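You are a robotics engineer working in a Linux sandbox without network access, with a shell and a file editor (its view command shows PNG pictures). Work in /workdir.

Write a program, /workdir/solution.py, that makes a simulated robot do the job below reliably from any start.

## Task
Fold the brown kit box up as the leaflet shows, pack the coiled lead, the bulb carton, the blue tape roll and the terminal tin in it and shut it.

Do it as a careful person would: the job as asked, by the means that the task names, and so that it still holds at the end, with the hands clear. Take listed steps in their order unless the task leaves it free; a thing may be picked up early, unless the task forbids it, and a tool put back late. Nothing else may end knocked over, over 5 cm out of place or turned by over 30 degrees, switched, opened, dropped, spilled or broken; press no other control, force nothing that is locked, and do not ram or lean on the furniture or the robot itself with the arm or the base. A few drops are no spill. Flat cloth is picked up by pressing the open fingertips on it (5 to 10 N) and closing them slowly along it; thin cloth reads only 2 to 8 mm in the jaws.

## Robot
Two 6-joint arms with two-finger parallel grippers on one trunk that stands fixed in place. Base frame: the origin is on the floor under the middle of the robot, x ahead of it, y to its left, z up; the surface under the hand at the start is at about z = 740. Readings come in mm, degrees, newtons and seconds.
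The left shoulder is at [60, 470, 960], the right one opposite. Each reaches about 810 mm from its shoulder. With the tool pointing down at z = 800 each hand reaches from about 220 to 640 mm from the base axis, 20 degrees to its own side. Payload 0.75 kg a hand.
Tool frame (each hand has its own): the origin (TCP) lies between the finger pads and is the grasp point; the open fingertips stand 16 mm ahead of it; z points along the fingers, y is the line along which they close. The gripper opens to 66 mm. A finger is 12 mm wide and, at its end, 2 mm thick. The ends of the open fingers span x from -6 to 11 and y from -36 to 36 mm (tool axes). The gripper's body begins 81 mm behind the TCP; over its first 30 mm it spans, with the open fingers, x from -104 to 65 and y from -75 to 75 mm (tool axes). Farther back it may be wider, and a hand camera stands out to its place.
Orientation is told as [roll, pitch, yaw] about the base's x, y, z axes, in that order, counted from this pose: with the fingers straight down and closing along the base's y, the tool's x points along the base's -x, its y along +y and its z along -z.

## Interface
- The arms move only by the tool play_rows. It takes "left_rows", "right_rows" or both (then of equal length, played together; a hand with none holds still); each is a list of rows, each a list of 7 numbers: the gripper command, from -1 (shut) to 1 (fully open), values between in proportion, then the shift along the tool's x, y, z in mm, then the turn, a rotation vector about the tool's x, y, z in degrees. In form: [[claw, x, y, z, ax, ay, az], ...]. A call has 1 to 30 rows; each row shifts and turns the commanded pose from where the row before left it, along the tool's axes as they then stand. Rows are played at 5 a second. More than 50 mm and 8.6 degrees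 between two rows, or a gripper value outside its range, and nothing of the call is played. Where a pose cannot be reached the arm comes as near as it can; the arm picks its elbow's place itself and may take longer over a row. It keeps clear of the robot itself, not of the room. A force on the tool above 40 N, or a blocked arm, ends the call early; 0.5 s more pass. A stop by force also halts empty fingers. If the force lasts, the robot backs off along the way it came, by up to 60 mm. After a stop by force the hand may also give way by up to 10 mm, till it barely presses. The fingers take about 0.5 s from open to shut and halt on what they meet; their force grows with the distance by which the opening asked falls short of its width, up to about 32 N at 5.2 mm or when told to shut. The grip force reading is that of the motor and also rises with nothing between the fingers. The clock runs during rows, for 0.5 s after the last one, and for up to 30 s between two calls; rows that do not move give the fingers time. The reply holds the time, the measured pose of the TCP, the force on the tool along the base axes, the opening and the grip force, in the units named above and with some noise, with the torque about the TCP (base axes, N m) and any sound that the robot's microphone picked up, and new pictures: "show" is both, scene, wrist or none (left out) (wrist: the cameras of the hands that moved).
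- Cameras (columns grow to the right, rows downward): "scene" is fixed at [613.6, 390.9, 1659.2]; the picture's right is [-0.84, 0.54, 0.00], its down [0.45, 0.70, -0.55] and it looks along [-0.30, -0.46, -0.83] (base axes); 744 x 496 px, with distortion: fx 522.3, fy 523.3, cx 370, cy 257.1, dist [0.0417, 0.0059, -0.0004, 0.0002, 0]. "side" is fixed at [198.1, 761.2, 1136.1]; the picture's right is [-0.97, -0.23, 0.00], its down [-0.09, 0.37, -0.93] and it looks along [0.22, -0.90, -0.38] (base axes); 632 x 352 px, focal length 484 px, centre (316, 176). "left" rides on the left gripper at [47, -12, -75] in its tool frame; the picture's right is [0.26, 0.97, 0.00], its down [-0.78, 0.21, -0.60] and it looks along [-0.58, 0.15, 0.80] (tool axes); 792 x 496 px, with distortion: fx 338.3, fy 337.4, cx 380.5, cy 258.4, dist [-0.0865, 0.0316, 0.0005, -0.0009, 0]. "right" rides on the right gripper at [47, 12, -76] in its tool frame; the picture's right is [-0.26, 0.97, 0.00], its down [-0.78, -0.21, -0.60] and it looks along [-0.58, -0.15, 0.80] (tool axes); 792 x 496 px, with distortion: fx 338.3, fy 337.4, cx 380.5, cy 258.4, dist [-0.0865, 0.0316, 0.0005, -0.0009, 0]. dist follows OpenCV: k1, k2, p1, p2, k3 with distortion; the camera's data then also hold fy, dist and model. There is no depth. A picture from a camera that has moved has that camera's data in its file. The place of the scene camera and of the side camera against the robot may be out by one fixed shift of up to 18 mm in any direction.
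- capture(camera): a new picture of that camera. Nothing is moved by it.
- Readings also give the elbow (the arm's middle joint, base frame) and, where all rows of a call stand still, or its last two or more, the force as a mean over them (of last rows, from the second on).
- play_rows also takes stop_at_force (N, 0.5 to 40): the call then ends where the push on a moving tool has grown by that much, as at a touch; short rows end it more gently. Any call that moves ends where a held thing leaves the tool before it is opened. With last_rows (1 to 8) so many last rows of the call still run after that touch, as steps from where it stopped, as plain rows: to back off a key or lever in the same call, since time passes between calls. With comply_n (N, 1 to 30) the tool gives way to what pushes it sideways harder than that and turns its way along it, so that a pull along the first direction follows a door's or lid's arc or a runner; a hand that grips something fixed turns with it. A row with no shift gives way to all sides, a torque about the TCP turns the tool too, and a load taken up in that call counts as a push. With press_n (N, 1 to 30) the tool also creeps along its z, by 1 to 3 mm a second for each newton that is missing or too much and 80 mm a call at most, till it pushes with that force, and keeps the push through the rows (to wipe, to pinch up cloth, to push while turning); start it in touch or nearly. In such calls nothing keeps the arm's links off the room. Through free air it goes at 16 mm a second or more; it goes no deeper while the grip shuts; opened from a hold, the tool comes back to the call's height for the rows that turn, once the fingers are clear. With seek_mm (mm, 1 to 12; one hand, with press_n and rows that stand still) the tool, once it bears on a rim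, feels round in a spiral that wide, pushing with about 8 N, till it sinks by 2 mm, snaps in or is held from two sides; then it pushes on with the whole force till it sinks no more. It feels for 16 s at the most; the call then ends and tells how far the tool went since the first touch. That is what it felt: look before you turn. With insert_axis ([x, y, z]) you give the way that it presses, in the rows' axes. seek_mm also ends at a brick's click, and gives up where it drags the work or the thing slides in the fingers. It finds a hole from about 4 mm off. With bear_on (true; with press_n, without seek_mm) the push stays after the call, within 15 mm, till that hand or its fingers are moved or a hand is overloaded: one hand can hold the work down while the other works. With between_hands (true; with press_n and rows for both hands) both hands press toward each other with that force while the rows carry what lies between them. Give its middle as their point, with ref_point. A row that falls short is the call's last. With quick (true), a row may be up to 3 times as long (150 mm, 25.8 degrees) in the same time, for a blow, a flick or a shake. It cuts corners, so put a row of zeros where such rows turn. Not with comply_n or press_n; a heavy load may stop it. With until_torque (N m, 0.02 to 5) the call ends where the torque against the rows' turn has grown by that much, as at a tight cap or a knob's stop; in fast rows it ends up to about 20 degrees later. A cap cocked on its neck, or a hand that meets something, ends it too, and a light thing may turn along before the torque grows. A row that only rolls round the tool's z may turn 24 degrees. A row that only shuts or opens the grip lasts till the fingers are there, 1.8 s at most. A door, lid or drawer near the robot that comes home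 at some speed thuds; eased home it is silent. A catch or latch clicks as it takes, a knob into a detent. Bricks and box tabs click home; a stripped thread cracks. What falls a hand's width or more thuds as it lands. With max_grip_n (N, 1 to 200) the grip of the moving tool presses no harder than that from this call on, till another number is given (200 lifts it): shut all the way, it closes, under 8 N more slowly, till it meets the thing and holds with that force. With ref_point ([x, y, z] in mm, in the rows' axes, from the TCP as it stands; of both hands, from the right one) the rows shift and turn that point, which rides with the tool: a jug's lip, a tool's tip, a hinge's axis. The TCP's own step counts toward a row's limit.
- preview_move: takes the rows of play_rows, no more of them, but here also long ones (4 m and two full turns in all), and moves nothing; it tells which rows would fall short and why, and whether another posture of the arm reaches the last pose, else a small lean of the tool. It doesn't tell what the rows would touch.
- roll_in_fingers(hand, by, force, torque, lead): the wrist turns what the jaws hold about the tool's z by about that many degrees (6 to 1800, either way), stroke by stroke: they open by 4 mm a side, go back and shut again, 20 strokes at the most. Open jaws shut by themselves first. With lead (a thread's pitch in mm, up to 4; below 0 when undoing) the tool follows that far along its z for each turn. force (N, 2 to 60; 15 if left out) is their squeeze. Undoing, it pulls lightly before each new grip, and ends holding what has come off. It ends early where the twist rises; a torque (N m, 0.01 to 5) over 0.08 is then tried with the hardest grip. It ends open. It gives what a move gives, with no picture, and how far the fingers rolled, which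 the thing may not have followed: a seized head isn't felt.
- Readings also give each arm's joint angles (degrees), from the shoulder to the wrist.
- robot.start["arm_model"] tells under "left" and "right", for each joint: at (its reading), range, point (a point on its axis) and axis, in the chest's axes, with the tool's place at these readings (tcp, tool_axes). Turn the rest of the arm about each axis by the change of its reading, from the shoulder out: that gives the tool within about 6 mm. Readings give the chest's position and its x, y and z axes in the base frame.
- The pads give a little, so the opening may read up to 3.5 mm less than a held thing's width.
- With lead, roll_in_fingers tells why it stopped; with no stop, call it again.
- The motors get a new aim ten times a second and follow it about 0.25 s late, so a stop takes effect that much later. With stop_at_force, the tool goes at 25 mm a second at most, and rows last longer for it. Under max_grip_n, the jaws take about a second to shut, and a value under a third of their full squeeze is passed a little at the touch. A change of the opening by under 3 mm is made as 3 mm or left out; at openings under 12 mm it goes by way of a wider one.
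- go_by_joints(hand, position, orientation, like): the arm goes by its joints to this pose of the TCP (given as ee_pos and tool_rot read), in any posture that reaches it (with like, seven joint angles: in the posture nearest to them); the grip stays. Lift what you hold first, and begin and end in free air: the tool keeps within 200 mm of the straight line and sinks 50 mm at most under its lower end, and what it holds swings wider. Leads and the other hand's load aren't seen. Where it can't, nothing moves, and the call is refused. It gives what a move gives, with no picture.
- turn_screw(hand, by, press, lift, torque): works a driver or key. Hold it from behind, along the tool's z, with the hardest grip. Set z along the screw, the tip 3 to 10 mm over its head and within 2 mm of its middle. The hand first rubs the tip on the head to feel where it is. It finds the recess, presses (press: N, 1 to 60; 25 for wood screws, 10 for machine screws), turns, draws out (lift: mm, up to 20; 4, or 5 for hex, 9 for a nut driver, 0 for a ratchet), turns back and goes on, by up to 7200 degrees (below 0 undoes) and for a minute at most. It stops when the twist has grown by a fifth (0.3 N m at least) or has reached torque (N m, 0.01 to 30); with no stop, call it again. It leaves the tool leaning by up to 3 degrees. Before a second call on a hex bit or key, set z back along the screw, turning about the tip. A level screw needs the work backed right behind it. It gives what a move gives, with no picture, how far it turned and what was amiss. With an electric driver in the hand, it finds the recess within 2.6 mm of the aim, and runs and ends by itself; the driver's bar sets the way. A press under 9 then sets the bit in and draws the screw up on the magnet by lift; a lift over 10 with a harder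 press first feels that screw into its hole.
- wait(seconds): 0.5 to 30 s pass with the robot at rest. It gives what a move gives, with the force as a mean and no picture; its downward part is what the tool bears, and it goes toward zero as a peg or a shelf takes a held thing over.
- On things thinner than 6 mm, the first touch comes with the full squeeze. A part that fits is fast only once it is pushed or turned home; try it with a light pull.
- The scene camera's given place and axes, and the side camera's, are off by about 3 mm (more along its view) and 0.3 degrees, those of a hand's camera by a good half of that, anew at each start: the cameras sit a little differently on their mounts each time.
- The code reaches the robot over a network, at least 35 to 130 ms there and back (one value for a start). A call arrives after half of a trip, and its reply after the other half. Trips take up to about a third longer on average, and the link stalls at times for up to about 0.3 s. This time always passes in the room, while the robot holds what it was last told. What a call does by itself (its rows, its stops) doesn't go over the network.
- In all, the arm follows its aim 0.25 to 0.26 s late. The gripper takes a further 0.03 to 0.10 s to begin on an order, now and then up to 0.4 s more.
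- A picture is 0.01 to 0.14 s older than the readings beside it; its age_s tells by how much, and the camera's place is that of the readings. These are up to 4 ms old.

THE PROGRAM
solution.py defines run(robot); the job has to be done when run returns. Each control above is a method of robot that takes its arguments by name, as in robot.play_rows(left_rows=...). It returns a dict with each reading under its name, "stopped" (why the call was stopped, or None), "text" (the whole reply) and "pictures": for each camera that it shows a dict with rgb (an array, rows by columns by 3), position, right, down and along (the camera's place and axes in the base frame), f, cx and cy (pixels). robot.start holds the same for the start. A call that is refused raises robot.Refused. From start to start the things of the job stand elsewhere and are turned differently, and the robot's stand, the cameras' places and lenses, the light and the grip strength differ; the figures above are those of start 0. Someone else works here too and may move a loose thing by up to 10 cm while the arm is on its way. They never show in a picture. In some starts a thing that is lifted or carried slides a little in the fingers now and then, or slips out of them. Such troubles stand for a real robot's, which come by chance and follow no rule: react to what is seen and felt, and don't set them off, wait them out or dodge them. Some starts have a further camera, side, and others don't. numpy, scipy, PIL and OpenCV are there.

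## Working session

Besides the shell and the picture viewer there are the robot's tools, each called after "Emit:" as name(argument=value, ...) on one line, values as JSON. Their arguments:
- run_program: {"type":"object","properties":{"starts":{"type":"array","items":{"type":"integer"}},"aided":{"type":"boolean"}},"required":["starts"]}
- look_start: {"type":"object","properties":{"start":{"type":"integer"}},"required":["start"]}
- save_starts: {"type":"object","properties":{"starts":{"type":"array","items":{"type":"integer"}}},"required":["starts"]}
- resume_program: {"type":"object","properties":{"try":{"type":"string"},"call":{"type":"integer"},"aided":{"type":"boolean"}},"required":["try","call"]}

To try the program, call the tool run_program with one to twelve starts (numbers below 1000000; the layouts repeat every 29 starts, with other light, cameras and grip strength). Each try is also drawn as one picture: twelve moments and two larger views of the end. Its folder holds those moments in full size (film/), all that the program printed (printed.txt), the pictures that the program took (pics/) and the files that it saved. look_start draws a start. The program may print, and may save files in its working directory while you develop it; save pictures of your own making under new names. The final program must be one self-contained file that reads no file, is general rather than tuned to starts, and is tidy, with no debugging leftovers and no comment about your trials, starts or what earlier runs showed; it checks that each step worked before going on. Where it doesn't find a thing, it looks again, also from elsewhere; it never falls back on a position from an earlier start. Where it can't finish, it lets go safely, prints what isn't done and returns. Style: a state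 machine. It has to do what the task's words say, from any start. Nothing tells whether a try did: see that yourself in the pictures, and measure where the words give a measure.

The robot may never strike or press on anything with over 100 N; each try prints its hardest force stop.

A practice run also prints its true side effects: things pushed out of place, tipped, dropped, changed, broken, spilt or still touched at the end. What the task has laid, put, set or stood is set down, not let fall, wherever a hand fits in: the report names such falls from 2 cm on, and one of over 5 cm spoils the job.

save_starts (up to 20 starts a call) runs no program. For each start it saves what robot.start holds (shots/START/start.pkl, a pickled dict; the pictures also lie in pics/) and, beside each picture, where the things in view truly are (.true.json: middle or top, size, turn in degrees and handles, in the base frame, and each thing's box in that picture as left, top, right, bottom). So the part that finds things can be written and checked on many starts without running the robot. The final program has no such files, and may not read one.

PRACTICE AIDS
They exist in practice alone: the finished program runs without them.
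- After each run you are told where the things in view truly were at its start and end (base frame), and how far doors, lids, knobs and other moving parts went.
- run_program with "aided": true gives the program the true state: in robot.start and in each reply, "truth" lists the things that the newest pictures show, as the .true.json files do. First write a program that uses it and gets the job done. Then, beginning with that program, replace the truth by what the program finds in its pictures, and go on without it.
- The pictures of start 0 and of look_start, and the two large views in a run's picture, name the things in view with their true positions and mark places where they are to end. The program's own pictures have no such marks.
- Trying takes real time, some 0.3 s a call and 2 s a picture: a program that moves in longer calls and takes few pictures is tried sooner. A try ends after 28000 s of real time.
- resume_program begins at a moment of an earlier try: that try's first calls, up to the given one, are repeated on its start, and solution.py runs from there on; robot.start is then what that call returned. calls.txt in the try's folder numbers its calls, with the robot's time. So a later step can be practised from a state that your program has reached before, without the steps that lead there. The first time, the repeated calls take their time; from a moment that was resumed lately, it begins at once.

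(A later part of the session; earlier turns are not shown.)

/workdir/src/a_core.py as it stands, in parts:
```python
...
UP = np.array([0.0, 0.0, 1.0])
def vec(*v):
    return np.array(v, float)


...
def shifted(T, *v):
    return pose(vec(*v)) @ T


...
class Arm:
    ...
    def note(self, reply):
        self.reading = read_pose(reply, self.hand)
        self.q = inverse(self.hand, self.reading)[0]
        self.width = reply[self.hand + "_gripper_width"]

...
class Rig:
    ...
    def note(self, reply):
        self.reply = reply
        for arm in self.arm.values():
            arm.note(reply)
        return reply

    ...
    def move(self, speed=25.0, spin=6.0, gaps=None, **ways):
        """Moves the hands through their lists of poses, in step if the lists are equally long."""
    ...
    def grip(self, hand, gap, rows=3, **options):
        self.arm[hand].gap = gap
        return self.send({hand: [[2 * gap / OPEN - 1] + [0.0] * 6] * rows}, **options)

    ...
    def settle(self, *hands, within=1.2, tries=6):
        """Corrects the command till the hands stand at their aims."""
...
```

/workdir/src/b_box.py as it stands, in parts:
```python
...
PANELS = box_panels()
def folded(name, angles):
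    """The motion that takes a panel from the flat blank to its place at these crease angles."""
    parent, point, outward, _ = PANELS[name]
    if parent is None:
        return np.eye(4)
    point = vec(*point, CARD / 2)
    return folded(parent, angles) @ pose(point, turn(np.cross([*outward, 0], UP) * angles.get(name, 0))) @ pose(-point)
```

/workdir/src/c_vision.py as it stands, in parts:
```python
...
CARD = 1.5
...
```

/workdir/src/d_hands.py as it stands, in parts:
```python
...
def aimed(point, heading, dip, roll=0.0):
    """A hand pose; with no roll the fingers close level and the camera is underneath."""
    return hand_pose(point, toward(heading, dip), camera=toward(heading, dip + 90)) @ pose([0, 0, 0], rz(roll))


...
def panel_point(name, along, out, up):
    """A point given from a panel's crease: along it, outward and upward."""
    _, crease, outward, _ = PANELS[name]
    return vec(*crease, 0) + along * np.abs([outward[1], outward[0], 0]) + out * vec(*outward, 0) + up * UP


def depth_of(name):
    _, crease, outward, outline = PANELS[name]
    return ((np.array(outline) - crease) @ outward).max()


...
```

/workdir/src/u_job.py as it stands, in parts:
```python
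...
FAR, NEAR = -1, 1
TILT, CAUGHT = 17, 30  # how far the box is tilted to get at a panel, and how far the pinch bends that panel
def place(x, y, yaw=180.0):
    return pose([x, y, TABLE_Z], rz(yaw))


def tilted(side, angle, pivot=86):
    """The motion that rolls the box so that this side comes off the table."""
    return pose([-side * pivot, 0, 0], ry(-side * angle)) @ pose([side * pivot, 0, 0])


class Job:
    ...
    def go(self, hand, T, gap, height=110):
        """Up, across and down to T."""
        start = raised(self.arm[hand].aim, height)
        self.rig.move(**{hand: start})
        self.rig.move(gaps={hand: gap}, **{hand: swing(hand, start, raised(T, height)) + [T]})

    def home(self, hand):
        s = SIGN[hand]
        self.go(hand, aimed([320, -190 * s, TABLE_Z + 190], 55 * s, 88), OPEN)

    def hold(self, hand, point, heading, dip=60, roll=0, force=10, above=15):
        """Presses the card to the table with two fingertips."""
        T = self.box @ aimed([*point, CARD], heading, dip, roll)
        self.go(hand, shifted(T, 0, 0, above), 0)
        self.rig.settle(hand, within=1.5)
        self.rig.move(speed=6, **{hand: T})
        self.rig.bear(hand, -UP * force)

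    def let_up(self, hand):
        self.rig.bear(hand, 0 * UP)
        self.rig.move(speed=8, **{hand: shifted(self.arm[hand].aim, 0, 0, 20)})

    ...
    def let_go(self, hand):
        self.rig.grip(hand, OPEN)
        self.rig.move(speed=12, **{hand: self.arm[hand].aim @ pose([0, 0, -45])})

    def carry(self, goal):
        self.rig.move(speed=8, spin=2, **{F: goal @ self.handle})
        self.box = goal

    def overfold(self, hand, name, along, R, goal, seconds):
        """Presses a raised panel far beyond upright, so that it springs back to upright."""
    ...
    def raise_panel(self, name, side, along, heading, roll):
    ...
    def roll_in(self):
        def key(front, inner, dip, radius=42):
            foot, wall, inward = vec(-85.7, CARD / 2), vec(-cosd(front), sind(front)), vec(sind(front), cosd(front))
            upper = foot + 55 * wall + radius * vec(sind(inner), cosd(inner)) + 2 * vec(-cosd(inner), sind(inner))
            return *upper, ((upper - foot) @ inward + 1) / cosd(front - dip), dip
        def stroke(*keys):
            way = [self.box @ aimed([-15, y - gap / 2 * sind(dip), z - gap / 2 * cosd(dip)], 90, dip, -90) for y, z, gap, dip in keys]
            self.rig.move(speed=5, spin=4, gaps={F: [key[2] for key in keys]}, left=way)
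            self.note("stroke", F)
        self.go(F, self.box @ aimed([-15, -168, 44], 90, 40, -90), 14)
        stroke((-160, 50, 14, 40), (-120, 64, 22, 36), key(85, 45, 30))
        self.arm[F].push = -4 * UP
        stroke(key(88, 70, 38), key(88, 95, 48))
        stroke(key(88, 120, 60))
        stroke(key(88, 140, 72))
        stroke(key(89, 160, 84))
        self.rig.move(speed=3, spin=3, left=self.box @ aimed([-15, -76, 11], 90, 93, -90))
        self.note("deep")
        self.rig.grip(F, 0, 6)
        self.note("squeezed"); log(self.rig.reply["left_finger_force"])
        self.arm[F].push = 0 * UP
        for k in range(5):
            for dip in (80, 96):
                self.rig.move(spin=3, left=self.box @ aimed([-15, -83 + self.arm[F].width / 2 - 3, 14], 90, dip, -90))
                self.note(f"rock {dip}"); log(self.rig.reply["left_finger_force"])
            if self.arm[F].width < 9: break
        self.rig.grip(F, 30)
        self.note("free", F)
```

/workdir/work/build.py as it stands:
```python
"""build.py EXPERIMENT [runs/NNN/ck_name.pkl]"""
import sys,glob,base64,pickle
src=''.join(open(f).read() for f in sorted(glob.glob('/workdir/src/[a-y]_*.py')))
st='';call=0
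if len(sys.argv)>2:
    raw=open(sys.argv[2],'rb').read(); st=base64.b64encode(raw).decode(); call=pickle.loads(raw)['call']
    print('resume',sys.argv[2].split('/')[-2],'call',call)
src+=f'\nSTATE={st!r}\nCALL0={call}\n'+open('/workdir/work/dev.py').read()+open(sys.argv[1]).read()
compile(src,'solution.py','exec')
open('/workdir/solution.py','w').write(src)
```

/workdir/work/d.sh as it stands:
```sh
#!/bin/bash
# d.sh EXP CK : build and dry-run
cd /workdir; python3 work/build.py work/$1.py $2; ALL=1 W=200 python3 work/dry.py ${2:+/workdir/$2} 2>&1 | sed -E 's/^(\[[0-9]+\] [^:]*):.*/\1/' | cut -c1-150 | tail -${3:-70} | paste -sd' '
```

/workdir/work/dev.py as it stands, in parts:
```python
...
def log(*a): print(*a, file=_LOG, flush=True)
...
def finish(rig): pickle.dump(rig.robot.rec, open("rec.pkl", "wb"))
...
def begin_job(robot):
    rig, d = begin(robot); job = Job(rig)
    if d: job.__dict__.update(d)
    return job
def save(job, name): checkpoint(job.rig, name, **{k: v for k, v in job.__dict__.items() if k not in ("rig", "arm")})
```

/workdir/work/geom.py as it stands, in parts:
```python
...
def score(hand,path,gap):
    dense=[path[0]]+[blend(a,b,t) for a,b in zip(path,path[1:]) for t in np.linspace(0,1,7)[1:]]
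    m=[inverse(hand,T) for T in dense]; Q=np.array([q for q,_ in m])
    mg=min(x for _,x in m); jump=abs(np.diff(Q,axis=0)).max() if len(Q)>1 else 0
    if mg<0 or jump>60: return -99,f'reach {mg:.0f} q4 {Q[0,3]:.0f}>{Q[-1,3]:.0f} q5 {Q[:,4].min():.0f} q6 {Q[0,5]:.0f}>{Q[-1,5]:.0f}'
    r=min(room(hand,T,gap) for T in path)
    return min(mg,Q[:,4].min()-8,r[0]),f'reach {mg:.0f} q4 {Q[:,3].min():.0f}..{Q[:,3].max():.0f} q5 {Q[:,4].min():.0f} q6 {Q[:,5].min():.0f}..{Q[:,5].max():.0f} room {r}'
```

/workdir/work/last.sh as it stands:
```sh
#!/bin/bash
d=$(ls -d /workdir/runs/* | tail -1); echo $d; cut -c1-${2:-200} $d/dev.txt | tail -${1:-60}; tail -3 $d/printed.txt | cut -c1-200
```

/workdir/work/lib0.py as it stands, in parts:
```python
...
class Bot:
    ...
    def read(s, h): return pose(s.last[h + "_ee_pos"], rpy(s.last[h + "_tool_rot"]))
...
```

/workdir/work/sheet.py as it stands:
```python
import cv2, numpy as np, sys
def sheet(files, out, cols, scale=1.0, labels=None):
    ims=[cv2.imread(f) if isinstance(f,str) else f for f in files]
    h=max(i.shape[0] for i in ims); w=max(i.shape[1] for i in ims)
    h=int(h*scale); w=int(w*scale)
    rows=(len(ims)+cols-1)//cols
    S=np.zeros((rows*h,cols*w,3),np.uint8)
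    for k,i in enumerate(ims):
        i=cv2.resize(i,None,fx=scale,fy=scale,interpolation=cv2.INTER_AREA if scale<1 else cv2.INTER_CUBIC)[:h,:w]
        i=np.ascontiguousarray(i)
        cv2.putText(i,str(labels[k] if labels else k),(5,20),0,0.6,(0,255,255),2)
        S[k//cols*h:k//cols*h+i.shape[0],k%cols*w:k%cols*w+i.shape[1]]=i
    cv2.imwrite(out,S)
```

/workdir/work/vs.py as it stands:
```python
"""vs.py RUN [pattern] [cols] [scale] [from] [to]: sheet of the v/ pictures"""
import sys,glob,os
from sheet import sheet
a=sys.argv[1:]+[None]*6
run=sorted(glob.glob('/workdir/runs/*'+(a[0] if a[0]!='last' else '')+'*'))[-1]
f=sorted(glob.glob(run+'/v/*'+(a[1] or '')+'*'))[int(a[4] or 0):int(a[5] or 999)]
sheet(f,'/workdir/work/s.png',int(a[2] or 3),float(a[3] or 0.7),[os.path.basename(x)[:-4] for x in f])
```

```bash
cd /workdir; work/last.sh 42 | cut -c1-130
```

```text
/workdir/runs/038_start5
[276] look: box [391.0, -3.0, 741.0] 178.0 tilt 0 | LS=90 RS=90 RFE=90 LBE=80 RBE=80 FW=90 WT=82 IW=97
   TEXT 286 heard: click, click
[287] press 4: box [391.0, -3.0, 741.0] 178.0 tilt 0 | LS=90 RS=90 RFE=90 LBE=80 RBE=80 FW=90 WT=84 IW=95
       L at [-16.1 -81.5  54.9] miss [-1.1 -0.5 -0.1] w 0.0 R at [-1.5 24.9  3.7] miss [-3.1 -1.2  2.2] w 0.0
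[2.0, -3.6, 11.0]
[289] press 8: box [391.0, -3.0, 741.0] 178.0 tilt 0 | LS=90 RS=90 RFE=90 LBE=80 RBE=80 FW=90 WT=84 IW=95
       L at [-16.2 -81.5  54.9] miss [-1.2 -0.5 -0.1] w 0.0 R at [-1.5 24.9  3.6] miss [-3.1 -1.2  2.1] w 0.0
[-2.0, 2.2, 12.6]
[291] press 12: box [391.0, -3.0, 741.0] 178.0 tilt 0 | LS=90 RS=90 RFE=90 LBE=80 RBE=80 FW=90 WT=89 IW=90
       L at [-16.1 -81.5  54.1] miss [-1.1 -0.5 -0.9] w 0.0 R at [-1.5 24.9  3.6] miss [-3.  -1.2  2.1] w 0.0
[2.8, -4.0, 16.4]
[293] press 16: box [391.0, -3.0, 741.0] 178.0 tilt 0 | LS=90 RS=90 RFE=90 LBE=80 RBE=80 FW=90 WT=90 IW=90
       L at [-16.2 -81.5  54. ] miss [-1.2 -0.5 -1. ] w 0.0 R at [-1.5 24.9  3.6] miss [-3.1 -1.2  2.1] w 0.0
[3.5, -4.7, 21.1]
[295] press 20: box [391.0, -3.0, 741.0] 178.0 tilt 0 | LS=90 RS=90 RFE=90 LBE=80 RBE=80 FW=90 WT=90 IW=89
       L at [-16.1 -81.5  54. ] miss [-1.1 -0.5 -1. ] w 0.0 R at [-1.5 24.8  3.6] miss [-3.  -1.3  2.1] w 0.0
[-3.3, 2.4, 21.9]
[297] press 25: box [391.0, -3.0, 741.0] 178.0 tilt 0 | LS=90 RS=90 RFE=90 LBE=80 RBE=80 FW=90 WT=91 IW=88
       L at [-16.2 -81.5  53.8] miss [-1.2 -0.5 -1.2] w 0.0 R at [-1.6 24.8  3.6] miss [-3.2 -1.3  2.1] w 0.0
[6.6, -7.3, 32.0]
   TEXT 300 taken
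[300] free: box [391.0, -3.0, 741.0] 178.0 tilt 0 | LS=90 RS=90 RFE=90 LBE=80 RBE=80 FW=90 WT=91 IW=88
       L at [-16.6 -81.6  75.2] miss [-1.6 -0.6  0.2] w 0.0 R at [-1.4 24.9  3.6] miss [-2.9 -1.2  2.1] w 0.0
```

```bash
cd /workdir; cat work/t0.py work/env.py work/geom.py; ls start0/pics
```

```text
from env import *
import itertools
def roll(side,a): return pose([-side*86,0,0],ry(-side*a))@pose([side*86,0,0])
def scan(hand,name,side,along,hd0,sg,bxs,bys,taus,a0s,inws,n=6,deep=28):
    out=[]
    for bx,by,tau,a0,inw,cam in itertools.product(bxs,bys,taus,a0s,inws,(90,-90)):
        box=pose([bx,by,740],rz(180))
        G=aimed(panel_point(name,along,depth_of(name)-deep,0.75),hd0+sg*inw,0,cam)
        L=box@roll(side,tau)
        T=L@bent(name,a0)@G
        A=shifted(T,*(L[:3,:3]@vec(*PANELS[name][2],0)*30-UP*8))
        P=[T]+[box@bent(name,a)@G for a in (65,100)]
        sc,t=score(hand,[A,T],66); sc2,t2=score(hand,P,2)
        out.append((round(min(sc,sc2,15)-a0/10-tau/10,1),bx,by,'tau',tau,'a0',a0,'inw',inw,cam,t2,'| open',t[-24:]))
    print(name,hand)
    for o in sorted(out,reverse=True)[:n]: print('  ',*o)
import sys,pickle,glob,json,os
exec(''.join(open(f).read() for f in sorted(glob.glob('/workdir/src/[a-y]_*.py'))))
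from sheet import sheet
np.set_printoptions(precision=1,suppress=True,linewidth=200)
def start(i): return pickle.load(open(f'/workdir/shots/{i}/start.pkl','rb'))
def truth0(i):
    th={}
    for f in glob.glob(f'/workdir/shots/{i}/pics/000_*.true.json'):
        for t in json.load(open(f))['things']: th[t['name']]=t
    return th
exec(open('/workdir/work/geom.py').read())
"""offline clearance model (needs src loaded)"""
from scipy.spatial import ConvexHull
def _box(x0,x1,y0,y1,z0,z1): return np.array([[x,y,z] for x in (x0,x1) for y in (y0,y1) for z in (z0,z1)],float)
def hand_parts(hand,gap):
    g=gap/2; parts={}
    for s in (1,-1):
        parts['f%+d'%s]=np.array([(x,s*(g+y),z) for x,y,z in [(-6,0,0),(4,0,0),(-6,1.5,0),(4,1.5,0),(-29,2,-62),(20,2,-62),(-29,28,-62),(20,28,-62),(-23,2,-88),(15,2,-88),(-23,28,-88),(15,28,-88)]],float)
    parts['rail']=_box(-32,15,-75,75,-118,-88)
    c=-12 if hand=='left' else 12
    parts['cam']=np.vstack([_box(40,61,c-11,c+11,-110,-87),_box(15,40,c-5,c+5,-106,-98)])
    parts['dummy']=np.vstack([_box(-108,-60,-24,24,-155,-108),_box(-60,-40,-17,17,-150,-120)])
    parts['body']=_box(-44,22,-25,25,-235,-118)
    return parts
def cloud(V,step=5.0):
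    H=ConvexHull(V); out=[]
    for tri in H.simplices:
        a,b,c=V[tri]; n=int(max(norm(a-b),norm(b-c),norm(c-a))/step)+1
        i,j=np.meshgrid(range(n+1),range(n+1)); m=i+j<=n
        out.append(a+(b-a)*i[m][:,None]/n+(c-a)*j[m][:,None]/n)
    P=np.vstack(out); _,k=np.unique(np.round(P/ (step*0.6)),axis=0,return_index=True)
    return np.vstack([V,P[k]])
_C={}
def hand_model(hand,gap):
    key=(hand,round(gap))
    if key not in _C:
        parts=hand_parts(hand,round(gap)); _C[key]={k:(cloud(V,3 if k[0]=='f' else 7),ConvexHull(V).equations) for k,V in parts.items()}
    return _C[key]
def sd_convex(P,eq): return (P@eq[:,:3].T+eq[:,3]).max(1)
def panel_cloud(name,step=3.0):
    if name not in _C:
        poly=np.array(PANELS[name][3],np.float32); lo,hi=poly.min(0),poly.max(0)
        P=[(x,y) for x in np.arange(lo[0],hi[0],step) for y in np.arange(lo[1],hi[1],step) if cv2.pointPolygonTest(poly,(float(x),float(y)),False)>0]
        for a,b in zip(poly,np.roll(poly,1,0)): P+=list(np.linspace(a,b,int(norm(a-b)/2)+2))
        _C[name]=np.column_stack([np.array(P),np.full(len(P),0.75)])
    return _C[name]
PLAT=ConvexHull(_box(-300,180,-700,700,790,833)).equations
def table_eq(edge): return ConvexHull(_box(edge,900,-700,900,700,740)).equations
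LEAF=ConvexHull(_box(650,800,-380,120,740,1005)).equations
def clear(hand,T,gap,box=None,angles=None,other=None,edge=240,limit=6.0):
    """all (what, part, distance) under limit"""
    out=[]; M=hand_model(hand,gap); Ti=inv(T); tab=table_eq(edge)
    for k,(P,eq) in M.items():
        W=apply(T,P)
        for n,e in (('table',tab),('plat',PLAT),('leaf',LEAF)):
            d=sd_convex(W,e).min()
            if d<limit: out.append((n,k,round(d,1)))
        if other is not None:
            oh,oT,og=other; Q=apply(inv(oT),W)
            for ok,(_,oe) in hand_model(oh,og).items():
                d=sd_convex(Q,oe).min()
                if d<limit+6: out.append(('other.'+ok,k,round(d,1)))
    if box is not None:
        for name in PANELS:
            Q=apply(Ti@box@folded(name,angles),panel_cloud(name))
            for k,(P,eq) in M.items():
                d=sd_convex(Q,eq).min()-0.75
                if d<limit: out.append((name,k,round(d,1)))
    return out
def draw(box,angles,hands,eye,target=None,size=(520,420),f=900,extra=()):
    target=apply(box,[0,0,30]) if target is None else np.array(target,float); eye=target+np.array(eye,float)
    z=unit(target-eye); x=unit(np.cross(z,UP if abs(z[2])<0.99 else [1,0,0])); y=np.cross(z,x); R=np.column_stack([x,y,z])
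    faces=[]
    for name in PANELS:
        P=apply(box@folded(name,angles),np.column_stack([PANELS[name][3],np.full(len(PANELS[name][3]),0.75)]))
        for i in range(1,len(P)-1): faces.append((P[[0,i,i+1]],(110,165,205)))
    for h,T,g in hands:
        for k,V in hand_parts(h,g).items():
            for tri in ConvexHull(V).simplices: faces.append((apply(T,V[tri]),(200,120,90) if h=='left' else (90,170,90)))
    for V,col in [(_box(240,800,-500,500,730,739.5),(225,225,225)),(_box(140,180,-500,500,790,833),(120,120,120))]+list(extra):
        for tri in ConvexHull(V).simplices: faces.append((V[tri],col))
    im=np.full((size[1],size[0],3),255,np.uint8); zb=np.zeros(size[::-1]); 
    for P,col in faces:
        X=(P-eye)@R
        if X[:,2].min()<20: continue
        uv=X[:,:2]/X[:,2:]*f+np.array(size)/2
        lo=np.clip(np.floor(uv.min(0)).astype(int),0,size); hi=np.clip(np.ceil(uv.max(0)).astype(int)+1,0,size)
        A=np.column_stack([uv,np.ones(3)])
        if (hi<=lo).any() or abs(np.linalg.det(A))<1e-6: continue
        u,v=np.meshgrid(np.arange(lo[0],hi[0]),np.arange(lo[1],hi[1])); w=np.stack([u,v,np.ones_like(u)],-1)@inv(A)
        iz=w@(1/X[:,2]); m=(w.min(-1)>=-1e-6)&(iz>zb[lo[1]:hi[1],lo[0]:hi[0]])
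        n=unit(np.cross(P[1]-P[0],P[2]-P[0])); sh=0.5+0.5*abs(n@unit([0.35,0.5,0.8]))
        zb[lo[1]:hi[1],lo[0]:hi[0]][m]=iz[m]; im[lo[1]:hi[1],lo[0]:hi[0]][m]=np.array(col)*sh
    return im
def hp(point,heading,dip,roll=0):
    """hand pose: roll 0 = camera underneath"""
    return hand_pose(point,toward(heading,dip),camera=toward(heading,dip+90))@pose([0,0,0],rz(roll))
def check(hand,path,gap,box=None,angs=None,other=None,limit=4,skip=()):
    m=[inverse(hand,T) for T in path]; worst={}
    for i,T in enumerate(path):
        for w,k,d in clear(hand,T,gap,box if angs else None,angs[i] if angs else None,other,limit=limit):
            if k[0]=='f' and w in skip: continue
            worst[f'{k}~{w}']=min(float(d),worst.get(f'{k}~{w}',99))
    Q=np.array([q for q,_ in m])
    return round(float(min(x for _,x in m)),1),round(float(abs(np.diff(Q,axis=0)).max()),0) if len(Q)>1 else 0,worst,Q
def room(hand,T,gap,edge=240):
    d=(99,'')
    for k,(P,eq) in hand_model(hand,gap).items():
        W=apply(T,P[::3])
        for n,e in (('plat',PLAT),('leaf',LEAF)): d=min(d,(round(float(sd_convex(W,e).min())),k+'~'+n))
        if k[0]!='f': d=min(d,(round(float(apply(T,hand_parts(hand,gap)[k])[:,2].min()-740)),k+'~table'))
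    return d
def score(hand,path,gap):
    dense=[path[0]]+[blend(a,b,t) for a,b in zip(path,path[1:]) for t in np.linspace(0,1,7)[1:]]
    m=[inverse(hand,T) for T in dense]; Q=np.array([q for q,_ in m])
    mg=min(x for _,x in m); jump=abs(np.diff(Q,axis=0)).max() if len(Q)>1 else 0
    if mg<0 or jump>60: return -99,f'reach {mg:.0f} q4 {Q[0,3]:.0f}>{Q[-1,3]:.0f} q5 {Q[:,4].min():.0f} q6 {Q[0,5]:.0f}>{Q[-1,5]:.0f}'
    r=min(room(hand,T,gap) for T in path)
    return min(mg,Q[:,4].min()-8,r[0]),f'reach {mg:.0f} q4 {Q[:,3].min():.0f}..{Q[:,3].max():.0f} q5 {Q[:,4].min():.0f} q6 {Q[:,5].min():.0f}..{Q[:,5].max():.0f} room {r}'
000_left.json
000_left.png
000_right.json
000_right.png
000_scene.json
000_scene.png
000_side.json
000_side.png
```

```bash
cd /workdir/work; cat > t0.py <<'E'
from env import *
import itertools
def scan(hand,name,side,along,heads,bxs,bys,rolls=(90,-90),n=5,top=100,tilt=None):
    out=[]
    for bx,by,hd,roll in itertools.product(bxs,bys,heads,rolls):
        box=place(bx,by)
        G=aimed(panel_point(name,along,depth_of(name)-27,0.75),hd,0,roll)
        L=box@(tilted(side,TILT) if tilt is None else tilt)
        T=L@folded(name,{name:CAUGHT})@G
        A=shifted(T,*(L[:3,:3]@vec(*PANELS[name][2],0)*30-UP*8))
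        P=[T]+[box@folded(name,{name:a})@G for a in (65,top)]
        sc,t=score(hand,[A,T],66); sc2,t2=score(hand,P,2)
        H=aimed([0,-82.85,22],90,90,-90)
        sc3,t3=score('left',[box@H,L@H],7)
        out.append((round(min(sc,sc2,sc3),1),bx,by,hd,roll,t2,'| open',t[-24:],'| F',round(sc3)))
    print(name,hand)
    for o in sorted(out,reverse=True)[:n]: print('  ',*o)
if __name__=='__main__':
  for by in (60,150):
    scan('right',('wing',FAR),FAR,225,(-30,-45,-60),(330,360,390,420),(by,))
    scan('right',('wing',NEAR),NEAR,225,(-175,-160,-145,-130),(400,430,460),(by,))
    scan('right','flap',FAR,-20,(-70,-90,-110),(360,390,420,450),(by,))
    scan('right','flap',NEAR,20,(-70,-90,-110),(360,390,420,450),(by,))
E
python3 t0.py
```

```text
('wing', -1) right
   17.6 330 60 -45 90 reach 22 q4 57..94 q5 36 q6 -153..-80 room (31, 'rail~table') | open  room (49, 'rail~table') | F 29
   14.3 330 60 -30 -90 reach 19 q4 42..66 q5 22 q6 59..109 room (39, 'rail~table') | open 2 room (40, 'body~leaf') | F 29
   13.5 330 60 -30 90 reach 19 q4 42..64 q5 22 q6 -118..-69 room (47, 'rail~table') | open 6 room (33, 'body~leaf') | F 29
   12.3 360 60 -45 90 reach 17 q4 55..87 q5 37 q6 -147..-76 room (31, 'rail~table') | open 2 room (22, 'body~leaf') | F 30
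   7.3 360 60 -30 -90 reach 14 q4 40..59 q5 25 q6 65..112 room (39, 'body~leaf') | open 7 room (10, 'body~leaf') | F 30
('wing', 1) right
   11.3 460 60 -175 -90 reach 19 q4 -85..12 q5 22 q6 -58..44 room (57, 'rail~plat') | open 6 room (28, 'rail~plat') | F 11
   4 430 60 -175 -90 reach 20 q4 -84..13 q5 23 q6 -57..47 room (27, 'rail~plat') | open 49 room (4, 'rail~plat') | F 18
   -6 460 60 -130 90 reach 28 q4 80..147 q5 42 q6 -43..49 room (-6, 'dummy~table') | open  room (35, 'rail~table') | F 11
   -6 430 60 -130 90 reach 22 q4 85..153 q5 43 q6 -46..43 room (-6, 'dummy~table') | open 6 room (22, 'rail~plat') | F 18
   -8 400 60 -130 90 reach 16 q4 91..159 q5 44 q6 -49..38 room (-6, 'dummy~table') | open 9 room (-8, 'rail~plat') | F 23
flap right
   16 420 60 -70 90 reach 20 q4 2..64 q5 62 q6 -59..31 room (24, 'rail~table') | open  room (16, 'rail~table') | F 29
   16 390 60 -70 90 reach 24 q4 3..66 q5 59 q6 -63..33 room (24, 'rail~table') | open  room (16, 'rail~table') | F 31
   16 360 60 -70 90 reach 28 q4 3..68 q5 56 q6 -68..34 room (24, 'rail~table') | open  room (16, 'rail~table') | F 30
   14.0 450 60 -70 90 reach 14 q4 1..62 q5 66 q6 -55..30 room (24, 'rail~table') | open  room (16, 'rail~table') | F 25
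   7 450 60 -90 90 reach 27 q4 -10..88 q5 41 q6 -78..38 room (15, 'rail~table') | open 8 room (7, 'rail~table') | F 25
flap right
   2 450 60 -90 90 reach 26 q4 -10..69 q5 38 q6 -35..42 room (10, 'rail~table') | open 5 room (2, 'rail~table') | F 14
   2 420 60 -90 90 reach 29 q4 -10..71 q5 34 q6 -40..44 room (10, 'rail~table') | open 0 room (2, 'rail~table') | F 20
   2 390 60 -90 90 reach 28 q4 -10..73 q5 31 q6 -45..47 room (10, 'rail~table') | open 5 room (2, 'rail~table') | F 25
   2 360 60 -90 90 reach 24 q4 -10..76 q5 27 q6 -50..50 room (10, 'rail~table') | open 0 room (2, 'rail~table') | F 29
   0.0 450 60 -110 90 reach 5 q4 -35..92 q5 8 q6 -60..68 room (22, 'rail~table') | open  room (14, 'rail~table') | F 14
('wing', -1) right
   11.2 330 150 -45 90 reach 16 q4 60..94 q5 29 q6 -142..-71 room (31, 'rail~table') | open  room (49, 'rail~table') | F 20
   6 330 150 -45 -90 reach 17 q4 61..95 q5 30 q6 36..108 room (6, 'dummy~table') | open  room (40, 'rail~table') | F 20
   5.6 360 150 -45 -90 reach 12 q4 58..87 q5 31 q6 44..112 room (6, 'dummy~table') | open 7 room (33, 'body~leaf') | F 21
   4.5 360 150 -45 90 reach 11 q4 58..86 q5 31 q6 -134..-66 room (31, 'rail~table') | open 1 room (22, 'body~leaf') | F 21
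   4.2 330 150 -30 -90 reach 11 q4 42..50 q5 21 q6 85..121 room (39, 'rail~table') | open 5 room (40, 'body~leaf') | F 20
('wing', 1) right
   22.5 460 150 -175 -90 reach 22 q4 -68..12 q5 33 q6 -48..29 room (57, 'rail~plat') | open 2 room (28, 'rail~plat') | F 23
   4 430 150 -175 -90 reach 26 q4 -68..13 q5 33 q6 -47..32 room (27, 'rail~plat') | open 35 room (4, 'rail~plat') | F 28
   2.7 430 150 -160 -90 reach 8 q4 -102..30 q5 11 q6 -64..62 room (26, 'rail~plat') | open 63 room (3, 'rail~plat') | F 28
   2.0 460 150 -160 -90 reach 7 q4 -103..29 q5 10 q6 -64..59 room (55, 'rail~table') | open 1 room (27, 'rail~plat') | F 23
   -6 460 150 -130 90 reach 14 q4 84..161 q5 35 q6 -43..58 room (-6, 'dummy~table') | open  room (35, 'rail~table') | F 23
flap right
   16 360 150 -70 90 reach 19 q4 6..77 q5 53 q6 -62..42 room (24, 'rail~table') | open  room (16, 'rail~table') | F 21
   13.8 390 150 -70 90 reach 14 q4 5..74 q5 56 q6 -58..40 room (24, 'rail~table') | open  room (16, 'rail~table') | F 22
   7.4 420 150 -70 90 reach 7 q4 5..71 q5 59 q6 -53..39 room (24, 'rail~table') | open  room (16, 'rail~table') | F 23
   7 450 150 -90 90 reach 17 q4 -8..98 q5 37 q6 -75..44 room (15, 'rail~table') | open 5 room (7, 'rail~table') | F 25
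   7 420 150 -90 90 reach 22 q4 -8..103 q5 34 q6 -81..47 room (15, 'rail~table') | open 1 room (7, 'rail~table') | F 23
flap right
   2 450 150 -90 90 reach 23 q4 -8..77 q5 37 q6 -31..47 room (10, 'rail~table') | open 1 room (2, 'rail~table') | F 24
   2 420 150 -90 90 reach 27 q4 -8..81 q5 33 q6 -36..50 room (10, 'rail~table') | open 6 room (2, 'rail~table') | F 29
   2 390 150 -90 90 reach 27 q4 -8..84 q5 30 q6 -41..53 room (10, 'rail~table') | open 1 room (2, 'rail~table') | F 33
   2 360 150 -90 90 reach 24 q4 -7..88 q5 27 q6 -45..56 room (10, 'rail~table') | open 5 room (2, 'rail~table') | F 34
   -0.6 450 150 -110 90 reach 4 q4 -30..103 q5 7 q6 -51..68 room (22, 'rail~table') | open  room (14, 'rail~table') | F 24
```

```bash
cd /workdir; python3 - <<'E'
s=open('src/u_job.py').read()
i=s.index('''        self.rig.grip(F, 30)
        self.note("free", F)
''')
s=s[:i]+'''        self.rig.grip(F, 30)
        self.rig.move(left=shifted(self.arm[F].aim, 0, 0, 65))
        self.hold(F, (-15, -81, 55), 90, 90, -90, 13, 8)
        self.let_up(F)

    def take_wall(self):
        self.handle = aimed([0, -82.85, 20], 90, 90, -90)
        self.go(F, self.box @ self.handle, 24)
        self.rig.settle(F)
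        self.rig.grip(F, 0, 4)

    def wings(self):
        self.take_wall()
        self.carry(place(330, 80))
        self.look()
        self.raise_panel(("wing", FAR), FAR, 225, -45, 90)
        self.carry(place(460, 120))
        self.look()
        self.raise_panel(("wing", NEAR), NEAR, 225, -175, -90)
        self.carry(place(380, 60))
        self.look()
        self.raise_panel("flap", FAR, -20, -70, 90)
        self.let_go(F)
        self.home(F)
        self.look()

    def overfold_wings(self):
        self.hold(F, (0, 160), 90, 55)
        for s in (FAR, NEAR):
            self.overfold(B, ("wing", s), 250, aimed([0, 0, 0], -90, 55)[:3, :3], 153, 10)
        self.let_up(F)
        self.home(F)
        self.home(B)
        self.look()
'''
s=s.replace('''T = self.box @ aimed([*point, CARD], heading, dip, roll)''','''T = self.box @ aimed([*point, CARD][:3], heading, dip, roll)''')
open('src/u_job.py','w').write(s)
E
cat > work/e17.py <<'E'
def run(robot):
    job = begin_job(robot); self = job; rig = job.rig
    try:
        self.look()
        rig.move(left=shifted(self.arm[F].aim, 0, 0, 65))
        self.hold(F, (-15, -81, 55), 90, 90, -90, 13, 8)
        self.let_up(F)
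        self.let_up(B); self.home(B); self.look()
        save(job, "locked")
        job.wings(); save(job, "wings")
        job.overfold_wings(); save(job, "open")
    except Trouble as e: log("TROUBLE", e)
    finish(job.rig)
E
work/d.sh e17 runs/037_start5/ck_rolled.pkl
```

```text
resume 037_start5 call 276
[276] look    DRY {'r.cam~other.rail': 6.9} [294] look CHECKPOINT locked 294 [304] look [306] tilted [315] outside [323] inside [325] pinched [326] down [327] cranked [331] look [332] look [334] tilted [338] outside [346] inside [348] pinched [349] down [350] cranked [354] look [355] look [357] tilted [361] outside [369] inside [371] pinched [372] down [373] cranked [377] look [381] look CHECKPOINT wings 381 [395] folded [396] held 153 150 [407] folded [408] held 153 154 [415] look CHECKPOINT open 415 
```

Emit:
resume_program(try="037_start5", call=276, aided=true)

```text
start 5: the program ran to its end; ended at 731 s after 116 calls; force stops 0; side effects: none; picture: runs/039_start5/film.png
truly, at the start (base frame, mm): brown kit box middle [413.0, 9.0, 741.0], turned 179.0 degrees; coiled lead middle [277.0, 240.0, 750.0], turned 178.0 degrees; brown kit box inside top [413.0, 8.0, 742.0], turned 179.0 degrees; bulb carton middle [526.0, 295.0, 754.0], turned -119.0 degrees; blue tape roll middle [604.0, 184.0, 749.0], turned 116.0 degrees; terminal tin middle [328.0, -432.0, 750.0], turned 172.0 degrees; brown kit box right back ear middle [299.0, -101.0, 741.0], turned to 0.0 degrees (shut 90.0, open 0.0); brown kit box back wall middle [411.0, -103.0, 741.0], turned to -0.0 degrees (shut 90.0, open 0.0); brown kit box inner wall middle [416.0, 179.0, 741.0], turned to -0.0 degrees (shut 90.0, open 0.0); brown kit box right side middle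 [300.0, 11.0, 741.0], turned to -0.0 degrees (shut 90.0, open 0.0); brown kit box right lid wing middle [306.0, -212.0, 741.0], turned to 0.0 degrees (shut 90.0, open 0.0); brown kit box wall top middle [415.0, 150.0, 741.0], turned to -0.0 degrees (shut 90.0, open 0.0); brown kit box lid middle [409.0, -210.0, 741.0], turned to 0.0 degrees (shut 90.0, open 0.0); brown kit box front wall middle [415.0, 121.0, 741.0], turned to -0.0 degrees (shut 90.0, open 0.0); brown kit box left front ear middle [527.0, 119.0, 741.0], turned to -0.0 degrees (shut 90.0, open 0.0); brown kit box left back ear middle [524.0, -104.0, 741.0], turned to 0.0 degrees (shut 90.0, open 0.0)
truly, at the end (base frame, mm): brown kit box middle [386.0, 60.0, 741.0], turned 178.0 degrees; coiled lead middle [277.0, 240.0, 750.0], turned 178.0 degrees; brown kit box inside top [386.0, 59.0, 743.0], turned 178.0 degrees; bulb carton middle [526.0, 298.0, 754.0], turned -118.0 degrees; blue tape roll middle [604.0, 184.0, 749.0], turned 116.0 degrees; terminal tin middle [328.0, -432.0, 750.0], turned 172.0 degrees; brown kit box wall top middle [388.0, 143.0, 794.0], turned to 85.8 degrees (shut 90.0, open 0.0); brown kit box right lid wing middle [298.0, -161.0, 762.0], turned to 91.4 degrees (shut 90.0, open 0.0); brown kit box front wall middle [389.0, 146.0, 768.0], turned to 89.5 degrees (shut 90.0, open 0.0); brown kit box inner wall middle [388.0, 140.0, 768.0], turned to 93.4 degrees (shut 90.0, open 0.0); brown kit box lid flap middle [377.0, -256.0, 757.0], turned to 46.7 degrees (shut 90.0, open 0.0); brown kit box lid middle [380.0, -159.0, 741.0], turned to 0.0 degrees (shut 90.0, open 0.0); brown kit box right side middle [300.0, 62.0, 768.0], turned to 90.0 degrees (shut 90.0, open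 0.0); brown kit box left front ear middle [445.0, 141.0, 767.0], turned to 89.6 degrees (shut 90.0, open 0.0); brown kit box left lid wing middle [460.0, -165.0, 762.0], turned to 94.9 degrees (shut 90.0, open 0.0); brown kit box right back ear middle [326.0, -26.0, 767.0], turned to 79.7 degrees (shut 90.0, open 0.0)
truly, parts that move: brown kit box right back ear turns from 90 (shut) to 0 (open) degrees: 0 at the start, 0 to 79.9 on the way, 79.7 at the end; brown kit box back wall turns from 90 (shut) to 0 (open) degrees: -0 at the start, -0.5 to 0.3 on the way, -0 at the end; brown kit box inner wall turns from 90 (shut) to 0 (open) degrees: -0 at the start, -0 to 97.3 on the way, 93.4 at the end; brown kit box right side turns from 90 (shut) to 0 (open) degrees: -0 at the start, -0 to 90 on the way, 90 at the end; brown kit box right lid wing turns from 90 (shut) to 0 (open) degrees: 0 at the start, 0 to 153.5 on the way, 91.4 at the end; brown kit box wall top turns from 90 (shut) to 0 (open) degrees: -0 at the start, -0 to 86.3 on the way, 85.8 at the end; brown kit box lid turns from 90 (shut) to 0 (open) degrees: 0 at the start, -0.8 to 0.7 on the way, 0 at the end; brown kit box front wall turns from 90 (shut) to 0 (open) degrees: -0 at the start, -0 to 89.9 on the way, 89.5 at the end
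```

```bash
cd /workdir; work/last.sh 82 | sed -E 's/L[SFB]E?=[0-9]+\?? |R[SFB]E?=[0-9]+\?? //g' | cut -c1-130; cd work; python3 vs.py last "" 4 0.45
```

```text
/workdir/runs/039_start5
[276] look: box [391.0, -3.0, 741.0] 178.0 tilt 0 | FW=90 WT=82 IW=97
   TEXT 286 heard: click, click
[293] look: box [391.0, -2.0, 741.0] 178.0 tilt 0 | FW=90 WT=86 IW=94
CHECKPOINT locked 293
[303] look: box [331.0, 78.0, 741.0] -180.0 tilt 0 | FW=90 WT=86 IW=94
   TEXT 305 taken
[305] tilted: box [327.0, 77.0, 766.0] 179.0 tilt 17 | FW=90 WT=86 IW=94
       L at [  7.4 -83.1  45.7] miss [-2.2 -0.2  1.4] w 7.0
   TEXT 308 taken
[308] outside: box [326.0, 78.0, 766.0] 179.0 tilt 17 | FW=90 WT=86 IW=94
       L at [  8.  -83.7  45.9] miss [-1.6 -0.8  1.6] w 7.0 R at [-114.8  223.7   64.3] miss [ 0.3 -1.3  1.1] w 66.0
   TEXT 311 taken
[311] inside: box [326.0, 78.0, 766.0] 179.0 tilt 17 | FW=90 WT=86 IW=94
       L at [  8.2 -83.9  46. ] miss [-1.4 -1.   1.7] w 7.0 R at [-86.3 224.   63.1] miss [ 0.1 -1.   0.7] w 66.0
   TEXT 313 taken
[313] pinched: box [325.0, 78.0, 766.0] 179.0 tilt 16 | FW=90 WT=86 IW=94 LW=30
       L at [  8.4 -83.8  46.1] miss [-1.2 -0.9  1.8] w 7.0 R at [-86.  224.1  63.9] miss [ 0.4 -0.9  1.5] w 1.5
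[314] down: box [332.0, 79.0, 741.0] 179.0 tilt 0 | FW=90 WT=86 IW=94 LW=63
       L at [ -3.8 -84.4  21.3] miss [-3.8 -1.5  1.3] w 7.0 R at [-89.9 222.7  21.7] miss [-0.4 -2.3  5.5] w 1.5
[315] cranked: box [333.0, 78.0, 741.0] 180.0 tilt 0 | FW=90 WT=86 IW=94 LW=70
       L at [ -4.2 -83.9  21.3] miss [-4.2 -1.   1.3] w 7.0 R at [-91.5 222.4  23. ] miss [-3.3 -2.6  6.2] w 1.5
[319] look: box [333.0, 78.0, 741.0] 180.0 tilt 0 | FW=90 WT=86 IW=94 LW=48?
[320] look: box [458.0, 117.0, 742.0] 179.0 tilt 0 | FW=90 WT=86 IW=94 LW=48?
   TEXT 322 taken
[322] tilted: box [463.0, 117.0, 766.0] 178.0 tilt 17 | FW=90 WT=86 IW=94 LW=48?
       L at [-13.3 -83.6  45. ] miss [-3.7 -0.8  0.7] w 7.0
   TEXT 326 taken
[326] outside: box [463.0, 117.0, 766.0] 178.0 tilt 17 | FW=90 WT=86 IW=94 LW=48?
       L at [-13.5 -83.2  45. ] miss [-3.9 -0.4  0.7] w 7.0 R at [114.7 225.8  62.3] miss [-0.4  0.8 -0.9] w 65.8
   TEXT 332 taken
[332] inside: box [463.0, 117.0, 766.0] 178.0 tilt 17 | FW=90 WT=86 IW=94 LW=48?
       L at [-13.9 -83.1  44.8] miss [-4.3 -0.2  0.5] w 7.0 R at [ 87.  223.7  63.4] miss [ 0.6 -1.3  0.9] w 65.8
   TEXT 334 taken
[334] pinched: box [464.0, 116.0, 766.0] 179.0 tilt 17 | FW=90 WT=86 IW=94 LW=48? RW=28
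       L at [-13.7 -82.8  44.8] miss [-4.1  0.1  0.6] w 7.0 R at [ 87.7 224.5  62. ] miss [ 1.3 -0.5 -0.5] w 1.5
[335] down: box [460.0, 117.0, 742.0] 179.0 tilt 0 | FW=90 WT=86 IW=94 LW=48? RW=63
       L at [ -3.2 -83.9  21.4] miss [-3.2 -1.1  1.4] w 7.0 R at [ 89.5 223.7  18.6] miss [-0.1 -1.3  2.3] w 1.5
[336] cranked: box [459.0, 116.0, 742.0] 179.0 tilt 0 | FW=90 WT=86 IW=94 LW=48? RW=70
       L at [ -2.6 -82.8  21.7] miss [-2.6  0.1  1.7] w 7.0 R at [ 89.9 223.6  19.8] miss [ 1.7 -1.4  3. ] w 1.5
[340] look: box [459.0, 116.0, 742.0] 179.0 tilt 0 | FW=90 WT=86 IW=94 LW=48? RW=47
[341] look: box [384.0, 62.0, 742.0] 179.0 tilt 0 | FW=90 WT=86 IW=94 LW=48? RW=47
   TEXT 343 taken
[343] tilted: box [380.0, 62.0, 766.0] 179.0 tilt 17 | FW=90 WT=86 IW=94 LW=48? RW=47?
       L at [  8.3 -84.1  45.6] miss [-1.3 -1.3  1.3] w 7.0 R at [ 58.3 252.  195.2] miss [-1.3 -1.1  5.2] w 66.0
   TEXT 348 taken
[348] outside: box [379.0, 63.0, 767.0] 178.0 tilt 17 | FW=90 WT=86 IW=94 LW=48 RW=47?
       L at [  8.8 -85.   46.3] miss [-0.8 -2.1  2. ] w 7.0
   TEXT 350 taken
[350] inside: box [379.0, 63.0, 767.0] 178.0 tilt 17 | FW=90 WT=86 IW=94 LW=48 RW=47
       L at [  8.9 -85.1  46.5] miss [-0.7 -2.2  2.2] w 7.0 R at [-12.8 315.8  40.7] miss [-0.1  0.5  1. ] w 66.0
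   TEXT 352 taken
[352] pinched: box [378.0, 63.0, 767.0] 178.0 tilt 17 | FW=90 WT=86 IW=94 FL=28 LW=48 RW=47
       L at [  9.1 -84.9  46.7] miss [-0.5 -2.   2.4] w 7.0 R at [-10.7 314.7  41.9] miss [ 2.  -0.6  2.2] w 1.5
[353] down: box [384.0, 63.0, 741.0] 178.0 tilt 0 | FW=90 WT=86 IW=94 FL=63 LW=48 RW=47
       L at [ -2.9 -85.2  21.4] miss [-2.9 -2.3  1.4] w 7.0 R at [-21.3 305.5  18.4] miss [-1.3 -2.3  2.5] w 1.5
[354] cranked: box [384.0, 63.0, 741.0] 178.0 tilt 0 | FW=90 WT=86 IW=94 FL=69 LW=48 RW=47
       L at [ -2.9 -84.2  21.3] miss [-2.9 -1.4  1.3] w 7.0 R at [-21.8 304.6  19.4] miss [-1.8 -1.9  2.9] w 1.5
[358] look: box [384.0, 63.0, 741.0] 178.0 tilt 0 | FW=90 WT=86 IW=94 FL=47 LW=48? RW=47
[362] look: box [385.0, 63.0, 741.0] 178.0 tilt 0 | FW=90 WT=86 IW=93 FL=47 LW=48 RW=47
CHECKPOINT wings 362
[376] folded: box [386.0, 61.0, 741.0] 178.0 tilt 0 | FW=90? WT=86? IW=93 FL=47 LW=155 RW=47
       L at [ -1.6 161.9   3.8] miss [-1.6  1.9  2.3] w 0.0 R at [-23.4 252.   17.1] miss [-2.3  2.  -1.1] w 66.0
[377] held 153 158: box [386.0, 61.0, 741.0] 178.0 tilt 0 | FW=90? WT=86? IW=93 FL=47 LW=159 RW=47
       L at [ -1.6 161.9   3.8] miss [-1.6  1.9  2.3] w 0.0 R at [-20.9 252.1  15.5] miss [ 0.2  2.1 -2.7] w 66.0
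[384] folded: box [386.0, 61.0, 741.0] 178.0 tilt 0 | FW=90? WT=86? IW=93 FL=47 LW=95 RW=151
       L at [ -1.6 161.9   3.8] miss [-1.6  1.9  2.3] w 0.0 R at [ 21.1 247.1  18.6] miss [ 0.1 -2.9  0.3] w 66.0
[385] held 153 155: box [386.0, 61.0, 741.0] 178.0 tilt 0 | FW=90? WT=86? IW=93 FL=47 LW=95 RW=154
       L at [ -1.6 161.9   3.8] miss [-1.6  1.9  2.3] w 0.0 R at [ 21.  248.6  17.3] miss [-0.1 -1.4 -1. ] w 66.0
[392] look: box [386.0, 60.0, 741.0] 178.0 tilt 0 | FW=90 WT=86 IW=93 FL=47 LW=95 RW=91
CHECKPOINT open 392
```

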